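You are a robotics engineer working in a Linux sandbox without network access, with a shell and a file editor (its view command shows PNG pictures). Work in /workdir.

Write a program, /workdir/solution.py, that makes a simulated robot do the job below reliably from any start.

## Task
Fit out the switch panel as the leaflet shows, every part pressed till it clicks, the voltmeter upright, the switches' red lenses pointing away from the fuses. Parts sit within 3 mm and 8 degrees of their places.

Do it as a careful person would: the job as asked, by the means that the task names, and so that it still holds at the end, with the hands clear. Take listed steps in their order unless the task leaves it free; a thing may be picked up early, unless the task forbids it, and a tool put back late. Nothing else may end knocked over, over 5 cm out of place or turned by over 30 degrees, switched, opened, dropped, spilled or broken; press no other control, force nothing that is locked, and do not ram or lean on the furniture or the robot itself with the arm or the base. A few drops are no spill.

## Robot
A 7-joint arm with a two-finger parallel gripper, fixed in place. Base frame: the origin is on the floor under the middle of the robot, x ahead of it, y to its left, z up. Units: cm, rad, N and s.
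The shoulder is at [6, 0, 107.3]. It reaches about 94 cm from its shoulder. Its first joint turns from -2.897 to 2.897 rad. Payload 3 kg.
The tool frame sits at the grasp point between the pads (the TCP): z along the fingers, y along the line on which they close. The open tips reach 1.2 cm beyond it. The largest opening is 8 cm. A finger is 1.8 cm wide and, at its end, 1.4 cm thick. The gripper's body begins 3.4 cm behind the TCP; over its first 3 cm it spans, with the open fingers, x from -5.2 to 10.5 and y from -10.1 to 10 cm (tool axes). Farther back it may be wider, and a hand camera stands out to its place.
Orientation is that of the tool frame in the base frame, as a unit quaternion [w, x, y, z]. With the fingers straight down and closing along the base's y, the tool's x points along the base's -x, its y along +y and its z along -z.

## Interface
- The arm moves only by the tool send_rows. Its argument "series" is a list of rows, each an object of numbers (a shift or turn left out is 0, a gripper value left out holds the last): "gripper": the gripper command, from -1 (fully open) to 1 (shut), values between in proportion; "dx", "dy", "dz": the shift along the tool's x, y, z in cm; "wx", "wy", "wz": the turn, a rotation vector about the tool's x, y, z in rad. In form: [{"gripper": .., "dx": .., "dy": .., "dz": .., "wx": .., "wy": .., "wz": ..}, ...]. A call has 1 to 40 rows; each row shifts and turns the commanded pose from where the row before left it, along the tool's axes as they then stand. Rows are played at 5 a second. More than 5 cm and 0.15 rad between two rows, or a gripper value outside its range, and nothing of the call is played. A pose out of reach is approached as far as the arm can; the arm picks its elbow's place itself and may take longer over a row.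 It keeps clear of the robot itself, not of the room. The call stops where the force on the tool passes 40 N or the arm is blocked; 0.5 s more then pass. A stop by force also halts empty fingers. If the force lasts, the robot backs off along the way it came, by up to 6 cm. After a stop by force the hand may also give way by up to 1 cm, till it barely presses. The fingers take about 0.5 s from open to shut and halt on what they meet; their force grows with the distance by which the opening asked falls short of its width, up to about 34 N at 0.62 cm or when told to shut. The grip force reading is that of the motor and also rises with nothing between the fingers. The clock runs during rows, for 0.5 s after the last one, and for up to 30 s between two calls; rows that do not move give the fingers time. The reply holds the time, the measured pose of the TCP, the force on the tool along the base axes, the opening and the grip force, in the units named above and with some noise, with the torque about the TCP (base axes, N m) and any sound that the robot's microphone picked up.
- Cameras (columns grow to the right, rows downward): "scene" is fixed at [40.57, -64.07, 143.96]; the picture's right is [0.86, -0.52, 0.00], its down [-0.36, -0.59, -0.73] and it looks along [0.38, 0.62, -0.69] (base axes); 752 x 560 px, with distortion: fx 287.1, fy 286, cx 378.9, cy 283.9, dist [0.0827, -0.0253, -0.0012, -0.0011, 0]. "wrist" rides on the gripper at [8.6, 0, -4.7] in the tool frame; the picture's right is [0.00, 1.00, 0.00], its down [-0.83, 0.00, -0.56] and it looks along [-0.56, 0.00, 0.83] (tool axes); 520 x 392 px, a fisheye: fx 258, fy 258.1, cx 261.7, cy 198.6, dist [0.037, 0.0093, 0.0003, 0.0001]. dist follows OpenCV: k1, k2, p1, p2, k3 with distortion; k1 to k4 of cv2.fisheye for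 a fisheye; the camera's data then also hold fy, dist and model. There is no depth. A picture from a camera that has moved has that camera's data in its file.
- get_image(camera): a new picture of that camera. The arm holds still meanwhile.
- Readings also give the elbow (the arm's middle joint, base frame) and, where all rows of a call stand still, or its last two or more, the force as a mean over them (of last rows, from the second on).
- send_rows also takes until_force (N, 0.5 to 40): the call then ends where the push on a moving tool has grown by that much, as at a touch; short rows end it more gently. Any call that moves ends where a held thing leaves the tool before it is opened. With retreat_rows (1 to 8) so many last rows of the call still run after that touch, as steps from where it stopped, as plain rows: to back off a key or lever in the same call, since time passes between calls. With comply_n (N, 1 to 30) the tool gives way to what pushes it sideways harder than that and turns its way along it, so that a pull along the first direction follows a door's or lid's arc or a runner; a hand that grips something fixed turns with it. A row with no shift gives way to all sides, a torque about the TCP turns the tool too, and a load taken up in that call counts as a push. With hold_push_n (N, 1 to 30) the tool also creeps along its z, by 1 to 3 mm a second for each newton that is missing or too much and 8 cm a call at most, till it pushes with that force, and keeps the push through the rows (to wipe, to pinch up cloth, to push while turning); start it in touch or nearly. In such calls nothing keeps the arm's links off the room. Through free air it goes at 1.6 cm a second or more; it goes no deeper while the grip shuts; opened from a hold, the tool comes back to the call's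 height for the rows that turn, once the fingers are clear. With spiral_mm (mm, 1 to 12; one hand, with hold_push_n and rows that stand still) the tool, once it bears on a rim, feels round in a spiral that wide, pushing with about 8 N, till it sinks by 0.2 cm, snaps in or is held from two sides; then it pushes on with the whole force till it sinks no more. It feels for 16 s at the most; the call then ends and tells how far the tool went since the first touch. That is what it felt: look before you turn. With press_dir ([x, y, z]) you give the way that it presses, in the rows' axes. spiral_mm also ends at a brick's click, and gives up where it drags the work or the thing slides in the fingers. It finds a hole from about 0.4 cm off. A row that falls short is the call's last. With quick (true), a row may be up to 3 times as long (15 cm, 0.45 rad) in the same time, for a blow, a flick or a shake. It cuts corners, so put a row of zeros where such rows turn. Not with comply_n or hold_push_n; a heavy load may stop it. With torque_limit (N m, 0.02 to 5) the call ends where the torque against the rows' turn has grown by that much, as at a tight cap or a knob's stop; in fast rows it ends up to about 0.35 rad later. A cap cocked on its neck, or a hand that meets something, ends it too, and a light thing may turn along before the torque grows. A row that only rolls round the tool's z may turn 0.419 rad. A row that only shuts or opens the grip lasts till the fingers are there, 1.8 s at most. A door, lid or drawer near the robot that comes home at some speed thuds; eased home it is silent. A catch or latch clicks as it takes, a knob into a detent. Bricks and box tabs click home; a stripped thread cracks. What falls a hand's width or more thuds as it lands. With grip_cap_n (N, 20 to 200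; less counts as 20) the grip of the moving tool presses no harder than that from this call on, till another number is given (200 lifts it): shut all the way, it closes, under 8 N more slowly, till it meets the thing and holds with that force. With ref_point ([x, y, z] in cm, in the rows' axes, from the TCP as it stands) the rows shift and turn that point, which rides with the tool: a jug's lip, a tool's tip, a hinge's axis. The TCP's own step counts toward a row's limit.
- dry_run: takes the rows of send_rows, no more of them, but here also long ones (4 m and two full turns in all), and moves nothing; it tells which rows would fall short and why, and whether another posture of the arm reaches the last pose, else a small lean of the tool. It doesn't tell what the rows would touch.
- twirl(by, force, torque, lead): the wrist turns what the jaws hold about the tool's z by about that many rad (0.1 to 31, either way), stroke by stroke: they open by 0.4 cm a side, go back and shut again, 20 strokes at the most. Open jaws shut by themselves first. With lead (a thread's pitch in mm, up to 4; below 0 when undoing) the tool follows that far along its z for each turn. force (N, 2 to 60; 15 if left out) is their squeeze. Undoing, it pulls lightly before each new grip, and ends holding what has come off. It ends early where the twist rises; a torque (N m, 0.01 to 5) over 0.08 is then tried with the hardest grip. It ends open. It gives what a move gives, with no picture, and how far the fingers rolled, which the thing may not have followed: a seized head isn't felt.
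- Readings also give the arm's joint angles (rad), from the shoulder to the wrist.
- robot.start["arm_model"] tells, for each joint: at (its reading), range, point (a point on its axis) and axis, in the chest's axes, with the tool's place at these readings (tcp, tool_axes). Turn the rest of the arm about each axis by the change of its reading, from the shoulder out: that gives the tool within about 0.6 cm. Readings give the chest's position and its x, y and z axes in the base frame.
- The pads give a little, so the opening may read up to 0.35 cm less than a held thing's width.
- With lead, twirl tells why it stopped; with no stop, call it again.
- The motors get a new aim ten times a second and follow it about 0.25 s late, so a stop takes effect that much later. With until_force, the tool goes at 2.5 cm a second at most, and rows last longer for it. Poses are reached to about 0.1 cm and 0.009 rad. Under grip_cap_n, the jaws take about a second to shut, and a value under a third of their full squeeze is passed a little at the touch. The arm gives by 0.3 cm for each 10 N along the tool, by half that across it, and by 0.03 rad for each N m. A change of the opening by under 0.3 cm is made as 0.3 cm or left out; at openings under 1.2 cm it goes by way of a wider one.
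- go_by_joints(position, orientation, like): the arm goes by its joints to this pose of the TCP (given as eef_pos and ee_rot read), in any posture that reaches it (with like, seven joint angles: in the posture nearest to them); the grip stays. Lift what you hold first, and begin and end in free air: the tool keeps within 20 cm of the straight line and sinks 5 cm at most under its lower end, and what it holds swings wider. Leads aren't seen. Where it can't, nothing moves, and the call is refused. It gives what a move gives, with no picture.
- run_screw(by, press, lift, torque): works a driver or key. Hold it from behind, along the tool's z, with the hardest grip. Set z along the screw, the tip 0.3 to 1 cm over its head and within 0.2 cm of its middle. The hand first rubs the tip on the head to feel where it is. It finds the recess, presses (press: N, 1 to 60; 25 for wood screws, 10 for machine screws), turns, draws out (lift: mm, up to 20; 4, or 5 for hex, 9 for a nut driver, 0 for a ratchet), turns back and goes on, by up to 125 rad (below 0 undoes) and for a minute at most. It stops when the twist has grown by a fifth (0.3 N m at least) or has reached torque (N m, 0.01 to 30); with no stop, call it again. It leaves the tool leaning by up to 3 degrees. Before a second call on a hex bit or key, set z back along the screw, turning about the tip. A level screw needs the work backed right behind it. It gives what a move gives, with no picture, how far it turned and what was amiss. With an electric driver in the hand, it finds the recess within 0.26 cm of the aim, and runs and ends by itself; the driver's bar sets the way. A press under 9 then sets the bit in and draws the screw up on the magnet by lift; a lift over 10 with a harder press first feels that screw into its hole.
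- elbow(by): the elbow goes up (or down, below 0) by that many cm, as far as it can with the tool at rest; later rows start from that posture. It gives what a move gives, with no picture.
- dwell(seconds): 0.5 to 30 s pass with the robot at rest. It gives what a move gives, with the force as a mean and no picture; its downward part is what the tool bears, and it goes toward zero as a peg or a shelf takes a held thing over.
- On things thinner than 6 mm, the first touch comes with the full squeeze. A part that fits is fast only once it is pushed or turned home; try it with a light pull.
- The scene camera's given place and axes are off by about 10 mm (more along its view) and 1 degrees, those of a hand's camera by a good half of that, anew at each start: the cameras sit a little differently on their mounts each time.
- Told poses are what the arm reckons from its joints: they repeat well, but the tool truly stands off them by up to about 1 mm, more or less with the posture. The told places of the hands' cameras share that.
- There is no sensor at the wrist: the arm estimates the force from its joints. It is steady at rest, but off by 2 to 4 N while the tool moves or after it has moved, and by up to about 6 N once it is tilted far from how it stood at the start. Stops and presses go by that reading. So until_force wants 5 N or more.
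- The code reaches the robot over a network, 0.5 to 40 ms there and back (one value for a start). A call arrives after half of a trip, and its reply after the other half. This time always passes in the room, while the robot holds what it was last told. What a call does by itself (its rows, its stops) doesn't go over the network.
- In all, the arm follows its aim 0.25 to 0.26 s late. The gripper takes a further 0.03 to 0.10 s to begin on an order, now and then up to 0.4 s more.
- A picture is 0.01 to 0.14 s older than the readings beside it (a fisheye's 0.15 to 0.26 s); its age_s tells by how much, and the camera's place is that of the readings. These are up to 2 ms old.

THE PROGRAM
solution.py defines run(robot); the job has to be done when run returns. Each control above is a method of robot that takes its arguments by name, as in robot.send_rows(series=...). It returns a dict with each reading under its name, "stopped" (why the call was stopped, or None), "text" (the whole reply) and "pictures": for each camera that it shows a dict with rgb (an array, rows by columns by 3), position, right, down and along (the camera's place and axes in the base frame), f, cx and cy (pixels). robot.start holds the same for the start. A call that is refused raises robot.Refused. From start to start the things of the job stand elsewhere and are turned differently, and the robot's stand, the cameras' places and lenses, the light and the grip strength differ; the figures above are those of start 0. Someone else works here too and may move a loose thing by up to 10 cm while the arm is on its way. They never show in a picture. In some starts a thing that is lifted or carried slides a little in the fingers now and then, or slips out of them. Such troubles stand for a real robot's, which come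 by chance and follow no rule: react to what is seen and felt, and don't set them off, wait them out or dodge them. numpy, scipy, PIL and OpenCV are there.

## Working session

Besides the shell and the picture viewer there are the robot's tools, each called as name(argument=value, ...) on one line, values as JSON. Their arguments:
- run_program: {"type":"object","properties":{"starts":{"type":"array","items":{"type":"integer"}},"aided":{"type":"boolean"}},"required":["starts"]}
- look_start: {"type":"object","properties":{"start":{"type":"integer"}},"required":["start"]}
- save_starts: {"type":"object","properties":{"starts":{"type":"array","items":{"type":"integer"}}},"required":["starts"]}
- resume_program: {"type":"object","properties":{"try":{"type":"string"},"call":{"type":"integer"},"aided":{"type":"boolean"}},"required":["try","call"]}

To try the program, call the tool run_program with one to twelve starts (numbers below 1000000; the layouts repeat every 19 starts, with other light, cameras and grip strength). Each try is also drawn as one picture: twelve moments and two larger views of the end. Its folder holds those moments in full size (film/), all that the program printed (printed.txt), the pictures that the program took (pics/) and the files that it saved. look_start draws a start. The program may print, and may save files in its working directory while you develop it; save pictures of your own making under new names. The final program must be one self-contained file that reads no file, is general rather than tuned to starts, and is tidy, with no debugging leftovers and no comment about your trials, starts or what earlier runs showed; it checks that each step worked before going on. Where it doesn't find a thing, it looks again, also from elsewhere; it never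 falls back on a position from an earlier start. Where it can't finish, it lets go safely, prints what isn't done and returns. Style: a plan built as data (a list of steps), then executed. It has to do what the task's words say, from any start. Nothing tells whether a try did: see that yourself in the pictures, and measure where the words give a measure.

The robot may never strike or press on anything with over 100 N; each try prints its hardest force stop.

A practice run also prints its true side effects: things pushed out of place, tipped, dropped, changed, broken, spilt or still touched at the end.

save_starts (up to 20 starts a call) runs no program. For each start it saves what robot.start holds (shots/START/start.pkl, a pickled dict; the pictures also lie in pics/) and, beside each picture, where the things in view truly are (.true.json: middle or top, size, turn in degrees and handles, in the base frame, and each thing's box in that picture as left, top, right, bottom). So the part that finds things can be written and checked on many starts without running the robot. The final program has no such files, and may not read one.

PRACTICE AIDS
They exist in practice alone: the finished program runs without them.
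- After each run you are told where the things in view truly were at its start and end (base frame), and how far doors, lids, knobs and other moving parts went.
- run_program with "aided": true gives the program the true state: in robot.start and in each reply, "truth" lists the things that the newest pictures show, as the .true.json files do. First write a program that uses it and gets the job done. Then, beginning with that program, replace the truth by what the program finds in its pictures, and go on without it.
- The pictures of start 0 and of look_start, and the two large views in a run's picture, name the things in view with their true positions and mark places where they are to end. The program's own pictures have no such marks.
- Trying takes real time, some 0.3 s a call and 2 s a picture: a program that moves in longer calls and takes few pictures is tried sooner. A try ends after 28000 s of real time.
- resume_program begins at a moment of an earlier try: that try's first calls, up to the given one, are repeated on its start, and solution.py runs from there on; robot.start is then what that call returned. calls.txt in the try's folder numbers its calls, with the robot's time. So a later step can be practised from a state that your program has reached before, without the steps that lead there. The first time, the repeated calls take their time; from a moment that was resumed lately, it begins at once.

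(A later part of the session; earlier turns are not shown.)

```bash
cd /workdir; cat src/a_geometry.py src/b_models.py
```

```text
"""Fit out the switch panel as its leaflet shows.

Lengths are in cm, angles in rad, forces in N; a pose is a 4 x 4 matrix. Once the panel is found, all
work is done in the bench frame: its origin lies on the bench top under the middle of the fascia, x runs
to the right along the panel, y away from its front edge and z up.
"""
import functools
import itertools
import math
from dataclasses import dataclass, field

import cv2
import numpy as np
from scipy.ndimage import gaussian_filter1d
from scipy.spatial.transform import Rotation

DEG = math.pi / 180
X, Y, Z = np.eye(3)


# ---------------------------------------------------------------- poses

def spin(axis, angle):
    """Rotation matrices about a coordinate axis (0, 1 or 2), for one angle or an array of them."""
    angle = np.asarray(angle, float)
    i, j = (axis + 1) % 3, (axis + 2) % 3
    out = np.zeros(angle.shape + (3, 3))
    out[..., axis, axis] = 1
    out[..., i, i] = out[..., j, j] = np.cos(angle)
    out[..., j, i] = np.sin(angle)
    out[..., i, j] = -np.sin(angle)
    return out


def pose(position=(0, 0, 0), rotation=None):
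    out = np.eye(4)
    out[:3, 3] = position
    if rotation is not None:
        out[:3, :3] = rotation
    return out


def flat_pose(x, y, z=0.0, yaw=0.0):
    return pose((x, y, z), spin(2, yaw))


def small_pose(six):
    return pose(six[:3], cv2.Rodrigues(np.array(six[3:6], float))[0])


def inverse(a):
    return pose(-a[:3, :3].T @ a[:3, 3], a[:3, :3].T)


def carry(a, points):
    return np.asarray(points, float) @ a[:3, :3].T + a[:3, 3]


def shifted(a, by):
    return pose(by) @ a


def turned_about(a, point, rotation):
    return pose(point, rotation) @ pose(-np.asarray(point)) @ a


def turn_between(a, b):
    """The rotation vector from pose a to pose b, in the axes of a."""
    return Rotation.from_matrix(a[:3, :3].T @ b[:3, :3]).as_rotvec()


def norm(v):
    return np.linalg.norm(v, axis=-1)


def unit(v):
    return v / (norm(v)[..., None] + 1e-12)


def heading(v):
    return math.atan2(v[1], v[0])


def wrap(angle, period=2 * math.pi):
    return (angle + period / 2) % period - period / 2


def tool_axes(yaw, lean=0.0):
    """Fingers down and closing across the heading yaw, leaning toward it; the camera trails behind."""
    return spin(2, yaw) @ spin(1, math.pi - lean)


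def yaw_and_lean(tool):
    yaw = heading(tool[:3, 1]) - math.pi / 2
    return yaw, math.atan2(tool[:2, 2] @ (math.cos(yaw), math.sin(yaw)), -tool[2, 2])


# ---------------------------------------------------------------- shapes

# How each paint looks against the bench top around it: the logarithms of its brightness and of its red and
# blue over its green, then how much each of them varies.
LOOKS = {
    "bench": (-0.05, 0.00, 0.00, 0.22, 0.035, 0.035),
    "hand": (0.00, 0.00, 0.00, 1.00, 0.200, 0.200),
    "wood": (0.25, 0.27, -0.37, 0.35, 0.080, 0.170),
    "navy": (-0.95, 0.04, 0.33, 0.35, 0.130, 0.180),
    "grey": (0.08, 0.09, 0.00, 0.28, 0.040, 0.035),
    "shaded": (-0.45, 0.06, -0.01, 0.38, 0.050, 0.070),
    "black": (-1.30, 0.15, -0.05, 0.40, 0.130, 0.150),
    "white": (0.52, 0.14, -0.05, 0.25, 0.045, 0.040),
    "yellow": (0.33, 0.32, -1.85, 0.28, 0.070, 0.450),
    "green": (-0.22, -1.22, -0.73, 0.27, 0.320, 0.160),
    "orange": (0.12, 0.59, -1.45, 0.22, 0.070, 0.350),
    "red": (-0.43, 1.45, -0.25, 0.25, 0.450, 0.200),
    "blue": (-0.33, -0.87, 0.60, 0.22, 0.270, 0.090),
    "metal": (0.00, 0.10, -0.06, 0.30, 0.080, 0.080),
    "display": (0.33, 0.01, -0.18, 0.20, 0.040, 0.040),
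    "port": (-0.45, -0.15, 0.27, 0.40, 0.220, 0.180),
    "clear": (0.05, 0.01, 0.00, 0.10, 0.030, 0.030),
}
MEAN_LOOK, LOOK_SPREAD = np.hsplit(np.float32(list(LOOKS.values())), 2)
PAINT = {name: number for number, name in enumerate(LOOKS)}


def prism(outline, low, high, paint, axis=2):
    """A convex outline drawn out along a coordinate axis: (one ring of corners, the other, paint)."""
    rings = [np.roll(np.c_[outline, np.full(len(outline), end)], axis + 1, axis=1) for end in (low, high)]
    return rings[0], rings[1], paint


def box(width, depth, low, high, paint, x=0.0, y=0.0):
    corners = np.array([(-1, -1), (1, -1), (1, 1), (-1, 1)]) * (width / 2, depth / 2) + (x, y)
    return prism(corners, low, high, paint)


def drum(diameter, low, high, paint, x=0.0, y=0.0):
    angles = np.arange(24) * math.pi / 12
    return prism(np.c_[np.cos(angles), np.sin(angles)] * diameter / 2 + (x, y), low, high, paint)


def moved(solid, by):
    return carry(by, solid[0]), carry(by, solid[1]), solid[2]


class Shape:
    """A union of painted convex prisms, with points along their edges for matching to a picture."""

    def __init__(self, *solids, spacing=0.3):
        self.solids = solids
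        self.paints = np.array([PAINT[paint] for _, _, paint in solids])
        self.corners = np.concatenate([np.r_[low, high] for low, high, _ in solids])
        self.low, self.high = self.corners.min(0), self.corners.max(0)
        self.middle = (self.low + self.high) / 2
        self.radius = norm(self.corners - self.middle).max()
        normals, offsets, points, tangents = [], [], [], []
        for low, high, _ in solids:
            along = unit(high[0] - low[0])
            faces = np.r_[unit(np.cross(np.roll(low, -1, 0) - low, along)), [along, along]]
            anchors = np.r_[low, [low[0], high[0]]]
            faces *= np.sign(((anchors - np.r_[low, high].mean(0)) * faces).sum(1))[:, None]
            normals.append(faces)
            offsets.append((faces * anchors).sum(1))
            ends = [(high, np.roll(high, -1, 0))]
            if norm(high[0] - low[0]) > 0.05:
                ends += [(low, np.roll(low, -1, 0)), (low, high)]
            for a, b in (edge for pair in ends for edge in zip(*pair)):
                count = max(1, int(norm(b - a) / spacing) - 1)
                points.append(a + np.outer(np.arange(1, count + 1) / (count + 1), b - a))
                tangents.append(np.tile(unit(b - a), (count, 1)))
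        self.first_face = np.cumsum([0] + [len(n) for n in normals[:-1]])
        self.normals, self.offsets = np.concatenate(normals), np.concatenate(offsets)
        self.points, self.tangents = np.concatenate(points), np.concatenate(tangents)

    def cast(self, eye, rays):
        """Depth and paint of what each ray meets first; the depth is infinite where it meets nothing."""
        slope = (self.normals @ rays.T).astype(np.float32)
        slope[slope == 0] = 1e-9
        depth = (self.offsets - self.normals @ eye).astype(np.float32)[:, None] / slope
        enter = np.maximum.reduceat(np.where(slope < 0, depth, -np.inf), self.first_face)
        leave = np.minimum.reduceat(np.where(slope > 0, depth, np.inf), self.first_face)
        enter[(enter > leave) | (enter < 0)] = np.inf
        return enter.min(0), self.paints[enter.argmin(0)]

    def gap(self, points):
        """How far each point lies outside the shape at least; negative inside."""
        outside = self.normals @ points.T - self.offsets[:, None]
        return np.maximum.reduceat(outside, self.first_face).min(0)


def first_hit(things, eye, rays):
    """Depth and paint of what each ray meets first among (shape, pose) pairs, else of the bench."""
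    size, rays = rays.shape[:-1], rays.reshape(-1, 3)
    depth, paint = np.full(len(rays), np.inf), np.full(len(rays), PAINT["bench"])
    for shape, at in things:
        near = np.flatnonzero(norm(np.cross(rays, carry(at, shape.middle) - eye)) < shape.radius)
        if len(near):
            hit, colour = shape.cast(carry(inverse(at), eye), rays[near] @ at[:3, :3])
            first = hit < depth[near]
            depth[near[first]], paint[near[first]] = hit[first], colour[first]
    return depth.reshape(size), paint.reshape(size)


# ---------------------------------------------------------------- the kit

BENCH_HEIGHT = 74.0
FASCIA = (21.0, 11.5)
FASCIA_TOP, BLOCK_TOP = 4.3, 5.1
BLOCK = (3.2, -3.4, 11.2, 2.2)
COLUMNS = (-0.8, 3.2, 7.2)
METER_HOLE, CHARGER_HOLE, ROCKER_ROW = (-6.4, 2.7), (-6.4, -2.5), 2.4

CRADLE = Shape(box(23.5, 14.0, 0, 4.05, "wood"), box(26.8, 15.0, 0, 0.3, "wood"),
               box(*FASCIA, 4.05, FASCIA_TOP - 0.002, "wood"))
FACE = Shape(box(FASCIA[0] + 0.08, FASCIA[1] + 0.08, FASCIA_TOP - 0.002, FASCIA_TOP - 0.001, "navy"),
             box(4.58, 2.7, FASCIA_TOP - 0.001, FASCIA_TOP, "wood", *METER_HOLE),
             drum(2.92, FASCIA_TOP - 0.001, FASCIA_TOP, "wood", *CHARGER_HOLE),
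             *(box(2.19, 3.8, FASCIA_TOP - 0.001, FASCIA_TOP, "wood", x, ROCKER_ROW) for x in COLUMNS),
             box(*BLOCK[2:], FASCIA_TOP, BLOCK_TOP, "grey", *BLOCK[:2]), spacing=0.45)
LEAFLET = Shape(prism([(0, 0), (15, 26.5), (19.5, 0)], -21, 21, "white", axis=0), spacing=2.0)
RACK = Shape(box(14.0, 3.1, 0, 1.2, "wood", -8.6, -13.5))

# Space that the hand keeps out of: the neighbouring work places, the extraction pipe and the wall.
KEEP_OUT = (box(16, 4.8, 0, 3.2, "hand", -41, -11), box(2.4, 6.6, 0, 10.2, "hand", -35.5, -13.3),
            drum(3.8, 0, 5.3, "hand", -42), box(16, 18, 0, 6, "hand", -54, 2), prism([(12, 0), (27, 26.5), (32, 0)], -82, -39, "hand", axis=0),
            box(6, 15, 0, 2.5, "hand", 41.5, 3), box(20, 21, 0, 10.5, "hand", 53, 3), box(20, 24, 0, 27, "hand", 62, 27),
            box(19, 24, 20, 70, "hand", 32.5, 30), box(80, 2, 0, 40, "hand", 0, 41))


@dataclass(eq=False)
class Grip:
    """Two opposite faces of a part that the pads can take."""
    across: np.ndarray
    width: float
    centre: np.ndarray      # where the tool's centre is best put
    flaw: float = 0.0
    rough: bool = False     # the part may turn as the fingers close


def round_grips(width, height, flaw=0.0):
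    return [Grip(spin(2, angle * DEG) @ X, width, height * Z, flaw) for angle in range(0, 180, 15)]


@dataclass(eq=False)
class Part:
    """A part of the kit. Its frame has the origin under its middle, and z up when it is fitted."""
    name: str
    shape: Shape
    paint: str              # what tells it from the other parts
    seat: np.ndarray        # its pose in the panel
    entry: float            # how far above its seat it meets the rim that guides it
    grips: list
    press: tuple            # for the fingertips to press it home: their opening, the hand's heading, the face's height
    rests: tuple            # the ways it can lie, as (axis, degrees) from upright; the usual ones first
    usual: int = 1
    symmetry: int = 1       # how many turns about z look and fit alike
    slant: float = 0.0      # how far the hand may lean while it fits the part
    short: float = 0.0      # how far above its seat the hand has to let go of it
    pose: np.ndarray = None
    clicked: bool = False

    def resting(self, rest, x=0.0, y=0.0, yaw=0.0, floor=0.0):
        """Its pose when it lies that way with its middle over x, y."""
        rotation = spin(2, yaw) @ spin(rest[0], rest[1] * DEG)
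        middle, lowest = rotation @ self.shape.middle, (self.shape.corners @ rotation[2]).min()
        return pose((x - middle[0], y - middle[1], floor - lowest), rotation)

    def alike(self, at):
        return [at @ flat_pose(0, 0, 0, 2 * math.pi * turn / self.symmetry) for turn in range(self.symmetry)]

    def lowest(self, at):
        return carry(at, self.shape.corners)[:, 2].min()

    @property
    def middle(self):
        return carry(self.pose, self.shape.middle)


UPRIGHT, UPSIDE_DOWN = (0, 0), (0, 180)


def voltmeter():
    shape = Shape(box(4.48, 2.58, 0, 2.0, "black"), box(4.88, 2.96, 2.0, 2.78, "black"),
                  box(4.0, 1.9, 2.78, 2.79, "display", y=0.21), box(0.28, 0.28, 2.78, 2.79, "red", 1.82, -1.1))
    return Part("voltmeter", shape, "display", flat_pose(*METER_HOLE, FASCIA_TOP - 2.0), entry=2.0,
                grips=[Grip(X, 4.88, 2.4 * Z), Grip(Y, 2.96, 2.4 * Z, 0.3), Grip(Z, 2.78, 1.4 * Z, 0.5)], press=(4.0, 90 * DEG, 2.78),
                rests=(UPRIGHT, (0, 82.4), (0, -82.4), (1, 83), (1, -83), UPSIDE_DOWN))


def charger():
    shape = Shape(drum(2.86, 0, 2.45, "shaded"), drum(3.68, 2.45, 3.41, "grey"),
                  *(box(1.38, 0.62, 3.41, 3.42, "port", y=y) for y in (-0.5, 0.5)))
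    return Part("charger", shape, "port", flat_pose(*CHARGER_HOLE, FASCIA_TOP - 2.5), entry=2.5,
                grips=round_grips(3.68, 2.9) + [Grip(Z, 3.41, 1.7 * Z, 0.5)], press=(1.6, 90 * DEG, 3.41),
                rests=(UPRIGHT, (0, 79.8), (1, 79.8), UPSIDE_DOWN), symmetry=2)


def rocker(colour, column):
    shape = Shape(box(2.08, 3.68, 0.04, 2.45, "black"), box(2.36, 4.34, 2.45, 3.22, colour),
                  prism([(-1.78, 3.22), (1.78, 3.22), (1.78, 3.75), (-1.78, 3.48)], -0.9, 0.9, colour, axis=0),
                  prism([(0, 3.22), (1.78, 3.22), (1.78, 3.98), (0, 3.59)], -0.9, 0.9, colour, axis=0),
                  prism([(0.95, 3.7), (1.55, 3.7), (1.55, 3.96), (0.95, 3.83)], -0.55, 0.55, "red", axis=0))
    return Part(f"{colour} switch", shape, colour, flat_pose(COLUMNS[column], ROCKER_ROW, FASCIA_TOP - 2.4), entry=2.4,
                grips=[Grip(Y, 4.34, 2.7 * Z), Grip(X, 2.36, 2.7 * Z, 1.0), Grip(Z, 3.7, 1.9 * Z, 1.0)], press=(3.8, 0, 3.22),
                rests=((1, 85.1), (1, -85.1), UPRIGHT, (0, 80.3), (0, -80.3), (0, 171)), usual=3)


def fuse(colour, column):
    shape = Shape(box(1.8, 0.46, 0.66, 1.7, colour), box(1.88, 0.54, 1.7, 1.92, colour),
                  *(box(0.53, 0.07, 0, 0.66, "metal", x) for x in (-0.46, 0.46)), spacing=0.2)
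    return Part(f"{colour} fuse", shape, colour, flat_pose(COLUMNS[column], BLOCK[1], BLOCK_TOP - 0.68), entry=0.68,
                grips=[Grip(X, 1.82, 1.85 * Z), Grip(Y, 0.5, 1.3 * Z), Grip(Z, 1.92, 0.96 * Z, 0.7)], press=(0.0, 90 * DEG, 1.92),
                rests=((0, 87.3), (1, 87.3), UPSIDE_DOWN), symmetry=2, slant=43 * DEG, short=0.4)


def dust_cap():
    shape = Shape(drum(4.42, 0, 1.1, "black"), drum(2.1, 1.1, 2.1, "black"))
    return Part("dust cap", shape, "black", flat_pose(*CHARGER_HOLE, FASCIA_TOP + 0.08), entry=0.85,
                grips=round_grips(2.1, 2.55) + round_grips(4.42, 0.55, 1.0), press=(0.0, 90 * DEG, 2.1),
                rests=(UPRIGHT, UPSIDE_DOWN, (0, 143.5)), symmetry=24)


def cover():
    return Part("fuse cover", Shape(box(11.7, 2.72, 0, 2.48, "clear")), "clear", flat_pose(*BLOCK[:2], FASCIA_TOP),
                entry=0.8, grips=[Grip(Y, 2.72, 2.3 * Z)], press=(0.0, 90 * DEG, 2.48), rests=(UPRIGHT,), symmetry=2)


# ---------------------------------------------------------------- the hand

FINGERTIP = 1.2


@functools.cache
def finger_shape(opening):
    outlines = ([(0, 1.2), (1.4, 1.2), (1.4, -0.6), (0, -0.6)], [(0.2, -0.6), (1.4, -0.6), (3.0, -3.4), (0.2, -3.4)])
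    return Shape(*(prism((np.array(outline) + (opening / 2, 0)) * (side, 1), -half, half, "hand", axis=0)
                   for outline, half in zip(outlines, (0.9, 1.05)) for side in (-1, 1)), spacing=0.6)


HAND_BODY = Shape(prism([(-3.4, -2), (-3.4, 2), (-6, 3.2), (-10, 3.2), (-10, -3.2), (-6, -3.2)], -10.2, 10.2, "hand", 1),
                  prism([(-4.5, -5.2), (-4.5, 0), (-10, 0), (-10, -5.2)], -4, 4, "hand", 1),
                  prism([(-4.5, 7), (-4.5, 8.9), (-6, 10.5), (-9, 10.5), (-12, 3), (-7, 3)], -2.2, 2.2, "hand", 1),
                  drum(10.5, -30, -10, "hand"), spacing=1.5)
```

```bash
cd /workdir; cat src/c_view.py
```

```text
# ---------------------------------------------------------------- pictures

def look_of(rgb):
    """Logarithms of the brightness and of red and blue over green."""
    red, green, blue = np.moveaxis(np.log(np.maximum(rgb, 0) + 10), -1, 0)
    return np.stack([np.log(np.maximum(rgb @ np.float32([0.3, 0.55, 0.15]), 0) + 10), red - green, blue - green], -1)


class View:
    """A picture with its lens, the pose that it was taken from and the things that may hide a part in it."""

    def __init__(self, picture):
        axes = Rotation.from_matrix(np.array([picture[key] for key in ("right", "down", "along")]).T)
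        self.told = self.pose = pose(picture["position"], axes.as_matrix())
        self.rgb = np.asarray(picture["rgb"], np.float32)
        self.light = (self.rgb / 255) ** 2.2
        self.focal = np.array([picture["f"], picture.get("fy", picture["f"])])
        self.centre = np.array([picture["cx"], picture["cy"]]) - 0.5
        self.dist = np.r_[picture.get("dist", []), np.zeros(5)]
        self.fisheye = picture.get("model") == "fisheye"
        self.hand, self.bench = [], None

    @property
    def eye(self):
        return self.pose[:3, 3]

    def aim(self, height):
        """Where the picture's middle meets a level plane."""
        return self.eye + self.pose[:3, 2] * (height - self.eye[2]) / self.pose[2, 2]

    def pixels(self, points):
        """Where points appear in the picture; far outside it for those beyond the lens's field."""
        local = (points - self.eye) @ self.pose[:3, :3]
        side, k = local[..., :2], self.dist
        angle = np.arctan2(norm(side), local[..., 2])
        if self.fisheye:
            flat = unit(side) * (angle * np.polyval([k[3], k[2], k[1], k[0], 1], angle ** 2))[..., None]
        else:
            slope = np.tan(np.minimum(angle, 1.1))
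            flat = unit(side) * (slope * np.polyval([k[4], k[1], k[0], 1], slope ** 2))[..., None]
        return np.where((angle < 1.05)[..., None], self.centre + self.focal * flat, -99.0)

    def covers(self, pixels):
        return ((pixels > 2) & (pixels < np.array(self.rgb.shape[1::-1]) - 3)).all(-1)

    def colours(self, pixels):
        return cv2.remap(self.rgb, pixels.astype(np.float32), None, cv2.INTER_LINEAR)


def level_grid(low, high, height, step):
    """Points of a level plane as a picture: x along the columns, y along the rows."""
    x, y = np.meshgrid(np.arange(low[0], high[0] + step / 2, step), np.arange(low[1], high[1] + step / 2, step))
    return np.stack([x, y, np.full_like(x, height)], -1)


def find_panel(view, low, high, height, step, yaws):
    """The best match of the dark fascia in its wooden rim, from -1 to 1, and the bench frame that it gives."""
    grid = level_grid(low, high, height + FASCIA_TOP, step)
    pixels = view.pixels(grid)
    light = np.log(view.colours(pixels) + 10)
    warmth, brightness = light[..., 0] - light[..., 2], light.mean(-1)
    reach = math.ceil(15 / step)
    around = level_grid([-reach * step] * 2, [reach * step] * 2, 0, step)
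    best = -1, None
    for yaw in yaws:
        x, y, _ = np.moveaxis(around @ spin(2, yaw), -1, 0)
        outside = np.maximum(abs(x) - FASCIA[0] / 2, abs(y) - FASCIA[1] / 2)
        rim = outside > 0
        block = (abs(x - BLOCK[0]) < BLOCK[2] / 2) & (abs(y - BLOCK[1]) < BLOCK[3] / 2)
        holes = (abs(y - 2.5) < 1.6) & (abs(x) < 8.5)
        mask = (outside < 1.2).astype(np.float32)
        score = 0
        for image, pattern in ((warmth, rim + 0.25 * block + 0.3 * holes), (brightness, rim + 0.8 * block)):
            area = mask.sum()
            pattern = (pattern - (pattern * mask).sum() / area) * mask
            mean, square = (cv2.filter2D(image ** power, -1, mask / area) for power in (1, 2))
            spread = np.sqrt(np.maximum(square - mean ** 2, 0) + 0.01)
            score = score + cv2.filter2D(image, -1, pattern / math.sqrt((pattern ** 2).sum() * area)) / spread / 2
        score[~view.covers(pixels)] = -1
        at = np.unravel_index(score.argmax(), score.shape)
        if score[at] > best[0]:
            best = score[at], flat_pose(*grid[at][:2], height, yaw)
    return best


# ---------------------------------------------------------------- fitting edges

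EDGE_WEIGHTS = np.array([0.6, 1.0, 1.0])


def find_edges(view, shape, at, others, reach):
    """For the shape's points on visible borders between two paints, the nearest such border in the picture.

    Gives those points, the pixels found, the directions across the borders and whether each was found.
    """
    points, tangents = carry(at, shape.points), shape.tangents @ at[:3, :3].T
    rays, distance = unit(points - view.eye), norm(points - view.eye)
    aside = unit(np.cross(rays, tangents)) * 1.2 / view.focal[0]
    depth, paint = first_hit([(shape, at), *others, *view.hand], view.eye,
                             np.array([rays - aside, rays + aside, rays + aside / 50]))
    pixels = view.pixels(points)
    seen = ((paint[0] != paint[1]) & (depth[2] > distance - 0.08) & (paint != PAINT["hand"]).all(0)
            & (abs((rays * tangents).sum(1)) < 0.95) & view.covers(pixels))
    if not seen.any():
        return np.zeros((0, 3)), np.zeros((0, 2)), np.zeros((0, 2)), np.zeros(0, bool)
    pixels = pixels[seen]
    along = unit(view.pixels(points[seen] + 0.02 * tangents[seen]) - pixels)
    across = along[:, ::-1] * (-1, 1)
    expected = (MEAN_LOOK[paint[1, seen]] - MEAN_LOOK[paint[0, seen]]) * EDGE_WEIGHTS
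    offsets = np.arange(-reach - 2, reach + 2.1, 0.25)
    line = pixels[:, None] + offsets[:, None] * across[:, None]
    light = sum(cv2.remap(view.light, np.float32(line + step * along[:, None]), None, cv2.INTER_CUBIC)
                for step in (-1.3, 0, 1.3)).clip(0) / 3
    slope = norm(gaussian_filter1d(light, 2.5, axis=1, order=1))
    look = gaussian_filter1d(look_of(255 * light ** (1 / 2.2)), 2.0, axis=1) * EDGE_WEIGHTS
    step = look[:, 16:] - look[:, :-16]
    agreement = (step * unit(expected)[:, None]).sum(-1)
    strength = np.minimum(agreement / norm(expected)[:, None], 1) * (agreement > 0.45 * norm(step))
    before, slope, after, offsets = slope[:, 7:-9], slope[:, 8:-8], slope[:, 9:-7], offsets[8:-8]
    merit = (strength > 0.15) * (slope >= before) * (slope >= after) * np.sqrt(strength.clip(0) * slope)
    best = np.arange(len(pixels)), (merit * np.exp(-0.5 * (offsets / reach) ** 2)).argmax(1)
    peak = 0.125 * (before - after)[best] / np.minimum((before - 2 * slope + after)[best], -1e-9)
    return shape.points[seen], pixels + (offsets[best[1]] + peak.clip(-0.2, 0.2))[:, None] * across, across, merit[best] > 0


def fit_edges(views, shape, others, arrange, spreads, reaches):
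    """Fit a few numbers to the edges in pictures; arrange(numbers) sets the views and gives the shape's pose.

    spreads tells how far from 0 each number may be. Gives the numbers and the share of the edges that agree.
    """
    numbers, share = np.zeros(len(spreads)), 0.0
    for reach in reaches:
        at = arrange(numbers)
        edges = [find_edges(view, shape, at, others, reach) for view in views]
        found = np.concatenate([edge[3] for edge in edges])
        if found.sum() < 8:
            return numbers, 0.0

        def misses(trial):
            placed = arrange(trial)
            return np.concatenate([((view.pixels(carry(placed, points)) - pixels) * across).sum(1)
                                   for view, (points, pixels, across, _) in zip(views, edges)])[found]

        miss = misses(numbers)
        slopes = np.array([misses(numbers + 1e-4 * step) - miss for step in np.eye(len(numbers))]).T / 1e-4
        change, stiffness = np.zeros(len(numbers)), (2.0 / np.asarray(spreads)) ** 2
        for scale in np.array([1, 0.6, 0.4, 0.3, 0.25]) * reach:
            weighted = slopes.T / (1 + ((miss + slopes @ change) / scale) ** 2)
            change = -np.linalg.solve(weighted @ slopes + np.diag(stiffness), weighted @ miss + stiffness * numbers)
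        numbers = numbers + change
        share = (abs(misses(numbers)) < 1.2).sum() / len(found)
    return numbers, share


def calibrate(views, frame, height_spread):
    """The bench frame and the hand camera's offset from its told place that fit all views of the empty panel."""
    hands = [[(shape, inverse(view.pose) @ at) for shape, at in view.hand] for view in views]

    def arrange(numbers):
        for view, hand in zip(views, hands):
            view.pose = inverse(frame @ flat_pose(*numbers[6:])) @ view.told @ small_pose(numbers)
            view.hand = [(shape, view.pose @ at) for shape, at in hand]
        return np.eye(4)

    spreads = (1.5, 1.5, 2.0, 0.03, 0.03, 0.03, 5, 5, height_spread, 0.2)
    numbers, share = fit_edges(views, FACE, [(CRADLE, np.eye(4))], arrange, spreads, (18, 18, 14, 11, 8, 6, 4, 3, 2, 2))
    return frame @ flat_pose(*numbers[6:]), small_pose(numbers), share
```

```bash
cd /workdir; cat src/d_find.py
```

```text
# ---------------------------------------------------------------- finding things

MAP_LOW, MAP_HIGH, MAP_STEP = np.array([-52.0, -28.0]), np.array([52.0, 38.0]), 0.4
MAP = level_grid(MAP_LOW, MAP_HIGH, 0.0, MAP_STEP)
PANEL = [(shape, np.eye(4)) for shape in (CRADLE, FACE, RACK)]


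def on_map(image, points):
    return cv2.remap(image, np.float32((points[..., :2] - MAP_LOW) / MAP_STEP), None, cv2.INTER_LINEAR,
                     borderMode=cv2.BORDER_REPLICATE)


def disc_mean(image, radius):
    size = 2 * round(radius / MAP_STEP) + 1
    disc = cv2.getStructuringElement(cv2.MORPH_ELLIPSE, (size, size)).astype(np.float32)
    return cv2.filter2D(np.float32(image), -1, disc / disc.sum())


def bench_look(view):
    """A map of how the bench top looks in this picture: the median around each place, and the median of all."""
    if view.bench is None:
        pixels = view.pixels(MAP)
        seen = view.covers(pixels) & np.isinf(first_hit(PANEL + view.hand, view.eye, unit(MAP - view.eye))[0])
        look = look_of(view.colours(pixels))
        cool = seen & (look[..., 1] < np.percentile(look[seen][:, 1], 25) + 0.08) if seen.any() else ~seen
        usual = np.median(look[cool], 0)
        neutral = np.indices(seen.shape).sum(0)[..., None] % 2 * 255
        coded = np.where(seen[..., None], ((look - usual) * (80, 200, 200) + 128).clip(1, 254), neutral)
        local = (cv2.medianBlur(np.uint8(coded.round()), 25) - 128.0) / (80, 200, 200)
        trusted = (disc_mean(seen, 5) > 0.2) & (local[..., 1] < 0.1) & (local[..., 2] > -0.08) & (abs(local[..., 0]) < 1.2)
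        view.bench = np.float32(usual + local * trusted[..., None]), usual
    return view.bench


def log_density(look, paint):
    spread = LOOK_SPREAD[paint]
    return -4 * np.log1p((((look - MEAN_LOOK[paint]) / spread) ** 2).sum(-1) / 5) - np.log(spread.prod(-1)) - 2.6


def evidence(view, grid, paints, others, rise):
    """For each paint, from -1 to 1, how much better it explains the picture at these points than what is known.

    Known things count as hiding a point where they stand more than rise over it.
    """
    pixels, rays = view.pixels(grid), unit(grid - view.eye)
    depth, backdrop = first_hit(others + view.hand, view.eye, rays)
    open_to_view = view.covers(pixels) & (view.eye[2] + np.minimum(depth, 1e3) * rays[..., 2] < grid[..., 2] + rise)
    look = look_of(view.colours(pixels)) - on_map(bench_look(view)[0], grid)
    known = np.logaddexp(log_density(look, backdrop), -3.5)
    gain = np.stack([log_density(look, paint) - known for paint in paints], -1)
    return np.float32(np.tanh(gain / 2.5) * open_to_view[..., None]), open_to_view


@dataclass
class Sighting:
    pose: np.ndarray
    support: float      # the evidence summed over the part's area
    colour: float       # the mean evidence for its telling paint
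    edges: float        # the share of its edges that are found
    exposed: float      # the share of it that is in view

    @property
    def merit(self):
        return min(self.colour, 0.7) + self.edges + 0.3 * self.exposed

    @property
    def credible(self):
        return self.colour > max(0.05, 0.7 - self.edges) and self.edges > 0.35 and self.exposed > 0.5

    @property
    def sharp(self):
        return self.credible and self.edges > 0.6 and self.exposed > 0.75


def window(view, part, middle, margin, step):
    """A level grid around a place that takes in the part as the camera sees it."""
    half = part.shape.radius * min(norm(view.eye - middle) / max(view.eye[2] - middle[2], 0.1), 2.5)
    count = math.ceil(half / step) + math.ceil(margin / step)
    return level_grid(middle[:2] - count * step, middle[:2] + count * step, middle[2], step)


def judge(view, part, at, others, edges):
    """How well the picture bears out the part at a pose."""
    grid = window(view, part, carry(at, part.shape.middle), 0, 0.1)
    depth, paint = first_hit([(part.shape, at)], view.eye, unit(grid - view.eye))
    inside, paints = np.isfinite(depth), np.unique(part.shape.paints)
    gain, open_to_view = evidence(view, grid[inside][None], paints, others, 1.0)
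    gain = gain[0, np.arange(inside.sum()), np.searchsorted(paints, paint[inside])]
    telling = (paint[inside] == PAINT[part.paint]) & open_to_view[0]
    return Sighting(at, gain.sum() * 0.01, gain[telling].mean() if telling.sum() > 10 else gain.mean() - 0.3,
                    edges, open_to_view.mean())


def refine(view, part, at, others):
    """The pose of a resting part, shifted and turned to fit the edges in the picture; shadows may have misled it."""
    middle, best = carry(at, part.shape.middle), None
    for x, y in np.array([(0, 0), (1, 0), (-1, 0), (0, 1), (0, -1)]) * 0.25 * min(part.shape.radius, 3):
        def arrange(numbers):
            return shifted(turned_about(at, middle, spin(2, numbers[2])), (x + numbers[0], y + numbers[1], 0))

        numbers, share = fit_edges([view], part.shape, others, arrange, (0.6, 0.6, 0.3), (7, 4, 2.5, 2) if best else (4, 2.5, 2))
        if best is None or share > best[0] + 0.05:
            best = share, arrange(numbers)
        if best[0] > 0.75:
            break
    return judge(view, part, best[1], others, best[0])


def match_outline(view, part, place, margin, others, floor, step, yaws):
    """Score and pose of the best match of a clear box, which shows only as slight, sharp steps in brightness."""
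    size, reach = part.shape.high - part.shape.low, math.ceil(part.shape.radius / step)
    around = level_grid([-reach * step] * 2, [reach * step] * 2, 0, step)
    span, smooth, slopes = margin + reach * step, cv2.GaussianBlur(view.rgb, (0, 0), 1.0), []
    ground = PAINT["navy" if floor >= FASCIA_TOP else "bench"]
    for height in (floor, floor + size[2]):
        grid = level_grid(place[:2] - span, place[:2] + span, height, step)
        pixels, rays = view.pixels(grid), unit(grid - view.eye)
        look = look_of(cv2.remap(smooth, np.float32(pixels), None, cv2.INTER_LINEAR))
        plain = view.covers(pixels) & (first_hit(others + view.hand, view.eye, rays)[1] == ground)
        plain &= (abs(look - on_map(bench_look(view)[0], grid) - MEAN_LOOK[ground]) < LOOK_SPREAD[ground] + (0.9, 0.2, 0.25)).all(-1)
        plain = cv2.erode(np.uint8(plain), None, iterations=round(0.25 / step))[..., None]
        slope = np.stack(np.gradient(cv2.GaussianBlur(look[..., 0], (0, 0), 0.08 / step), step)[::-1], -1)
        slope = np.tanh(slope * 5) * plain
        slopes.append(np.tanh((slope - cv2.GaussianBlur(slope, (0, 0), 0.4 / step)) * 5) * plain)
    best = -math.inf, None
    for yaw in yaws:
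        sides = []
        for quarter in range(4):
            axes = spin(2, yaw + quarter * math.pi / 2)
            (x, y, _), (depth, length) = np.moveaxis(around @ axes, -1, 0), np.roll(size[:2], quarter) / 2
            line = (1 - abs(x - depth) / step).clip(0) * (abs(y) < length - 0.1)
            foot, top = (cv2.filter2D(slope @ np.float32(-axes[:2, 0]), -1, line / line.sum()) for slope in slopes)
            faces_eye = (view.eye - grid) @ axes[:, 0] > depth
            outer, inner = np.where(faces_eye, foot, top), np.where(faces_eye, top, foot)
            sides.append((np.maximum(outer, -0.6 * outer * (quarter % 2 == 0)) + 0.3 * abs(inner)) / 1.3)
        score = ((sum(sides) + 2 * np.minimum(sides[1], sides[3])) / 6)[reach:-reach, reach:-reach]
        if score.max() > best[0]:
            x, y, _ = grid[reach:-reach, reach:-reach].reshape(-1, 3)[score.argmax()]
            best = score.max(), part.resting(UPRIGHT, x, y, yaw, floor)
    return best


def match(view, part, place, margin, rests, others, floor=0.0, expected=()):
    """The best sighting of the part within the margin of a place, resting in one of these ways or as expected."""
    if part.paint == "clear":
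        _, at = match_outline(view, part, place, margin, others, floor, 0.2, np.arange(0, 180, 4) * DEG)
        yaws = heading(at[:2, 0]) + np.linspace(-3, 3, 9) * DEG
        score, at = match_outline(view, part, at[:3, 3], 0.4, others, floor, 0.07, yaws)
        return Sighting(at, score, score, score - 0.15, judge(view, part, at, others, 0).exposed)
    step = 0.11 if part.shape.radius < 2 else 0.2
    middle = carry(part.resting(rests[0], *place[:2], 0, floor), part.shape.middle)
    paints = np.unique(part.shape.paints)
    gain, _ = evidence(view, window(view, part, middle, margin, step), paints, others, 1.0)
    rays = unit(window(view, part, middle, 0, step) - view.eye)
    guesses = {}
    for rest in rests:
        for yaw in np.arange(0, 360 / (part.symmetry if rest == UPRIGHT else 1), 10) * DEG:
            at = part.resting(rest, *place[:2], yaw, floor)
            depth, paint = first_hit([(part.shape, at)], view.eye, rays)
            scores = cv2.matchTemplate(gain, np.float32((paint[..., None] == paints) & np.isfinite(depth)[..., None]), cv2.TM_CCORR)
            _, score, _, corner = cv2.minMaxLoc(scores)
            guesses[rest, yaw] = score, shifted(at, (*(np.array(corner) - len(scores) // 2) * step, 0))
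    chosen = []
    for rest, yaw in sorted(guesses, key=lambda key: -guesses[key][0]):
        distinct = all(rest != other or abs(wrap(yaw - other_yaw)) > 1 for other, other_yaw in chosen)
        if not chosen or distinct and len(chosen) < 3 and guesses[rest, yaw][0] > 0.7 * guesses[chosen[0]][0]:
            chosen.append((rest, yaw))
    sightings = [refine(view, part, at, others) for at in [*expected, *(guesses[key][1] for key in chosen)]]
    most = max(0.1, *(seen.support for seen in sightings))
    return max(sightings, key=lambda seen: seen.support / most + seen.edges)


def find_hold(view, part, tool, hold, others):
    """The tool's pose in the frame of the part that it holds, which may have slid or swung between the pads."""
    def arrange(numbers):
        return tool @ pose((numbers[0], 0, numbers[1]), spin(1, numbers[2])) @ inverse(hold)

    numbers, share = fit_edges([view], part.shape, others, arrange, (0.3, 0.3, 0.1), (10, 7, 5, 3, 2, 2))
    return inverse(arrange(numbers)) @ tool, share


def likely_places(view, part, others, floor=0.0):
    """Spots of the part's telling paint in a picture, as (strength, place)."""
    grid = MAP + (0, 0, floor + carry(part.resting(part.rests[0]), part.shape.middle)[2] * 1.4)
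    gain = evidence(view, grid, [PAINT[part.paint], *np.unique(part.shape.paints)], others, 1.0)[0].clip(0)
    radii = {"black": 1.6, "display": 0.8}.get(part.paint, 0.5), min(0.55 * part.shape.radius, 2)
    telling, whole = ((disc_mean(image, radius) - disc_mean(image, 3 * radius)).clip(0)
                      for image, radius in zip((gain[..., 0], gain.max(-1)), radii))
    spots = np.sqrt(telling * whole) * (view.eye[2] / norm(grid - view.eye)).clip(0, 0.85)
    peaks = (spots == cv2.dilate(spots, np.ones((11, 11)))) & (spots > 0.06)
    return list(zip(spots[peaks], grid[peaks]))


def search(views, part, others, allowed, rests, floor=0.0):
    """Credible sightings of the part in the pictures, the best first; allowed tells where it may lie."""
    if part.paint == "clear":
        found = [match(view, part, view.aim(floor), 14, rests, others, floor) for view in views]
    else:
        spots = [(strength, place, view) for view in views
                 for strength, place in likely_places(view, part, others, floor) if allowed(place)]
        tried, found = [], []
        for _, place, view in sorted(spots, key=lambda spot: -spot[0]):
            if len(tried) >= 8 or len(tried) >= 3 and any(seen.credible for seen in found):
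                break
            if sum(norm(place - other) < 3 for other in tried) < 2:
                tried.append(place)
                found.append(match(view, part, place, part.shape.radius * 0.8 + 0.3, rests, others, floor))
    found = [seen for seen in found if seen.credible and allowed(carry(seen.pose, part.shape.middle))]
    return sorted(found, key=lambda seen: -seen.merit)


def find_leaflet(views):
    """The pose of the leaflet, from the line where its white sheet meets the bench; None where it isn't seen."""
    paper, count = np.zeros((2,) + MAP.shape[:2], np.float32)
    for view in views:
        pixels = view.pixels(MAP)
        seen = view.covers(pixels) & np.isinf(first_hit(PANEL + view.hand, view.eye, unit(MAP - view.eye))[0])
        look = look_of(view.colours(pixels)) - bench_look(view)[1]
        paper += seen * np.tanh((look[..., 0] + 4 * look[..., 1].clip(-0.2, 0.15) - 0.6) * 3)
        count += seen
    paper /= np.maximum(count, 2)
    around = level_grid((-24, -24), (24, 24), 0, MAP_STEP)
    best = 0.3, None
    for yaw in np.arange(-30, 31, 2) * DEG:
        x, y, _ = np.moveaxis(around @ spin(2, yaw), -1, 0)
        sheet, before = (abs(x) < 21) & (y > 0) & (y < 1.5), (abs(x) < 21) & (y < 0) & (y > -1.5)
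        beside = (abs(abs(x) - 22.3) < 1) & (abs(y - 0.5) < 1)
        pattern = sheet / sheet.sum() - 0.8 * before / before.sum() - 0.2 * beside / beside.sum()
        score = cv2.filter2D(paper, -1, pattern / 2, borderType=cv2.BORDER_CONSTANT) * (MAP[..., 1] > 7) * (abs(MAP[..., 0]) < 30)
        if score.max() > best[0]:
            best = score.max(), flat_pose(*MAP.reshape(-1, 3)[score.argmax()], yaw)
    return best[1]
```

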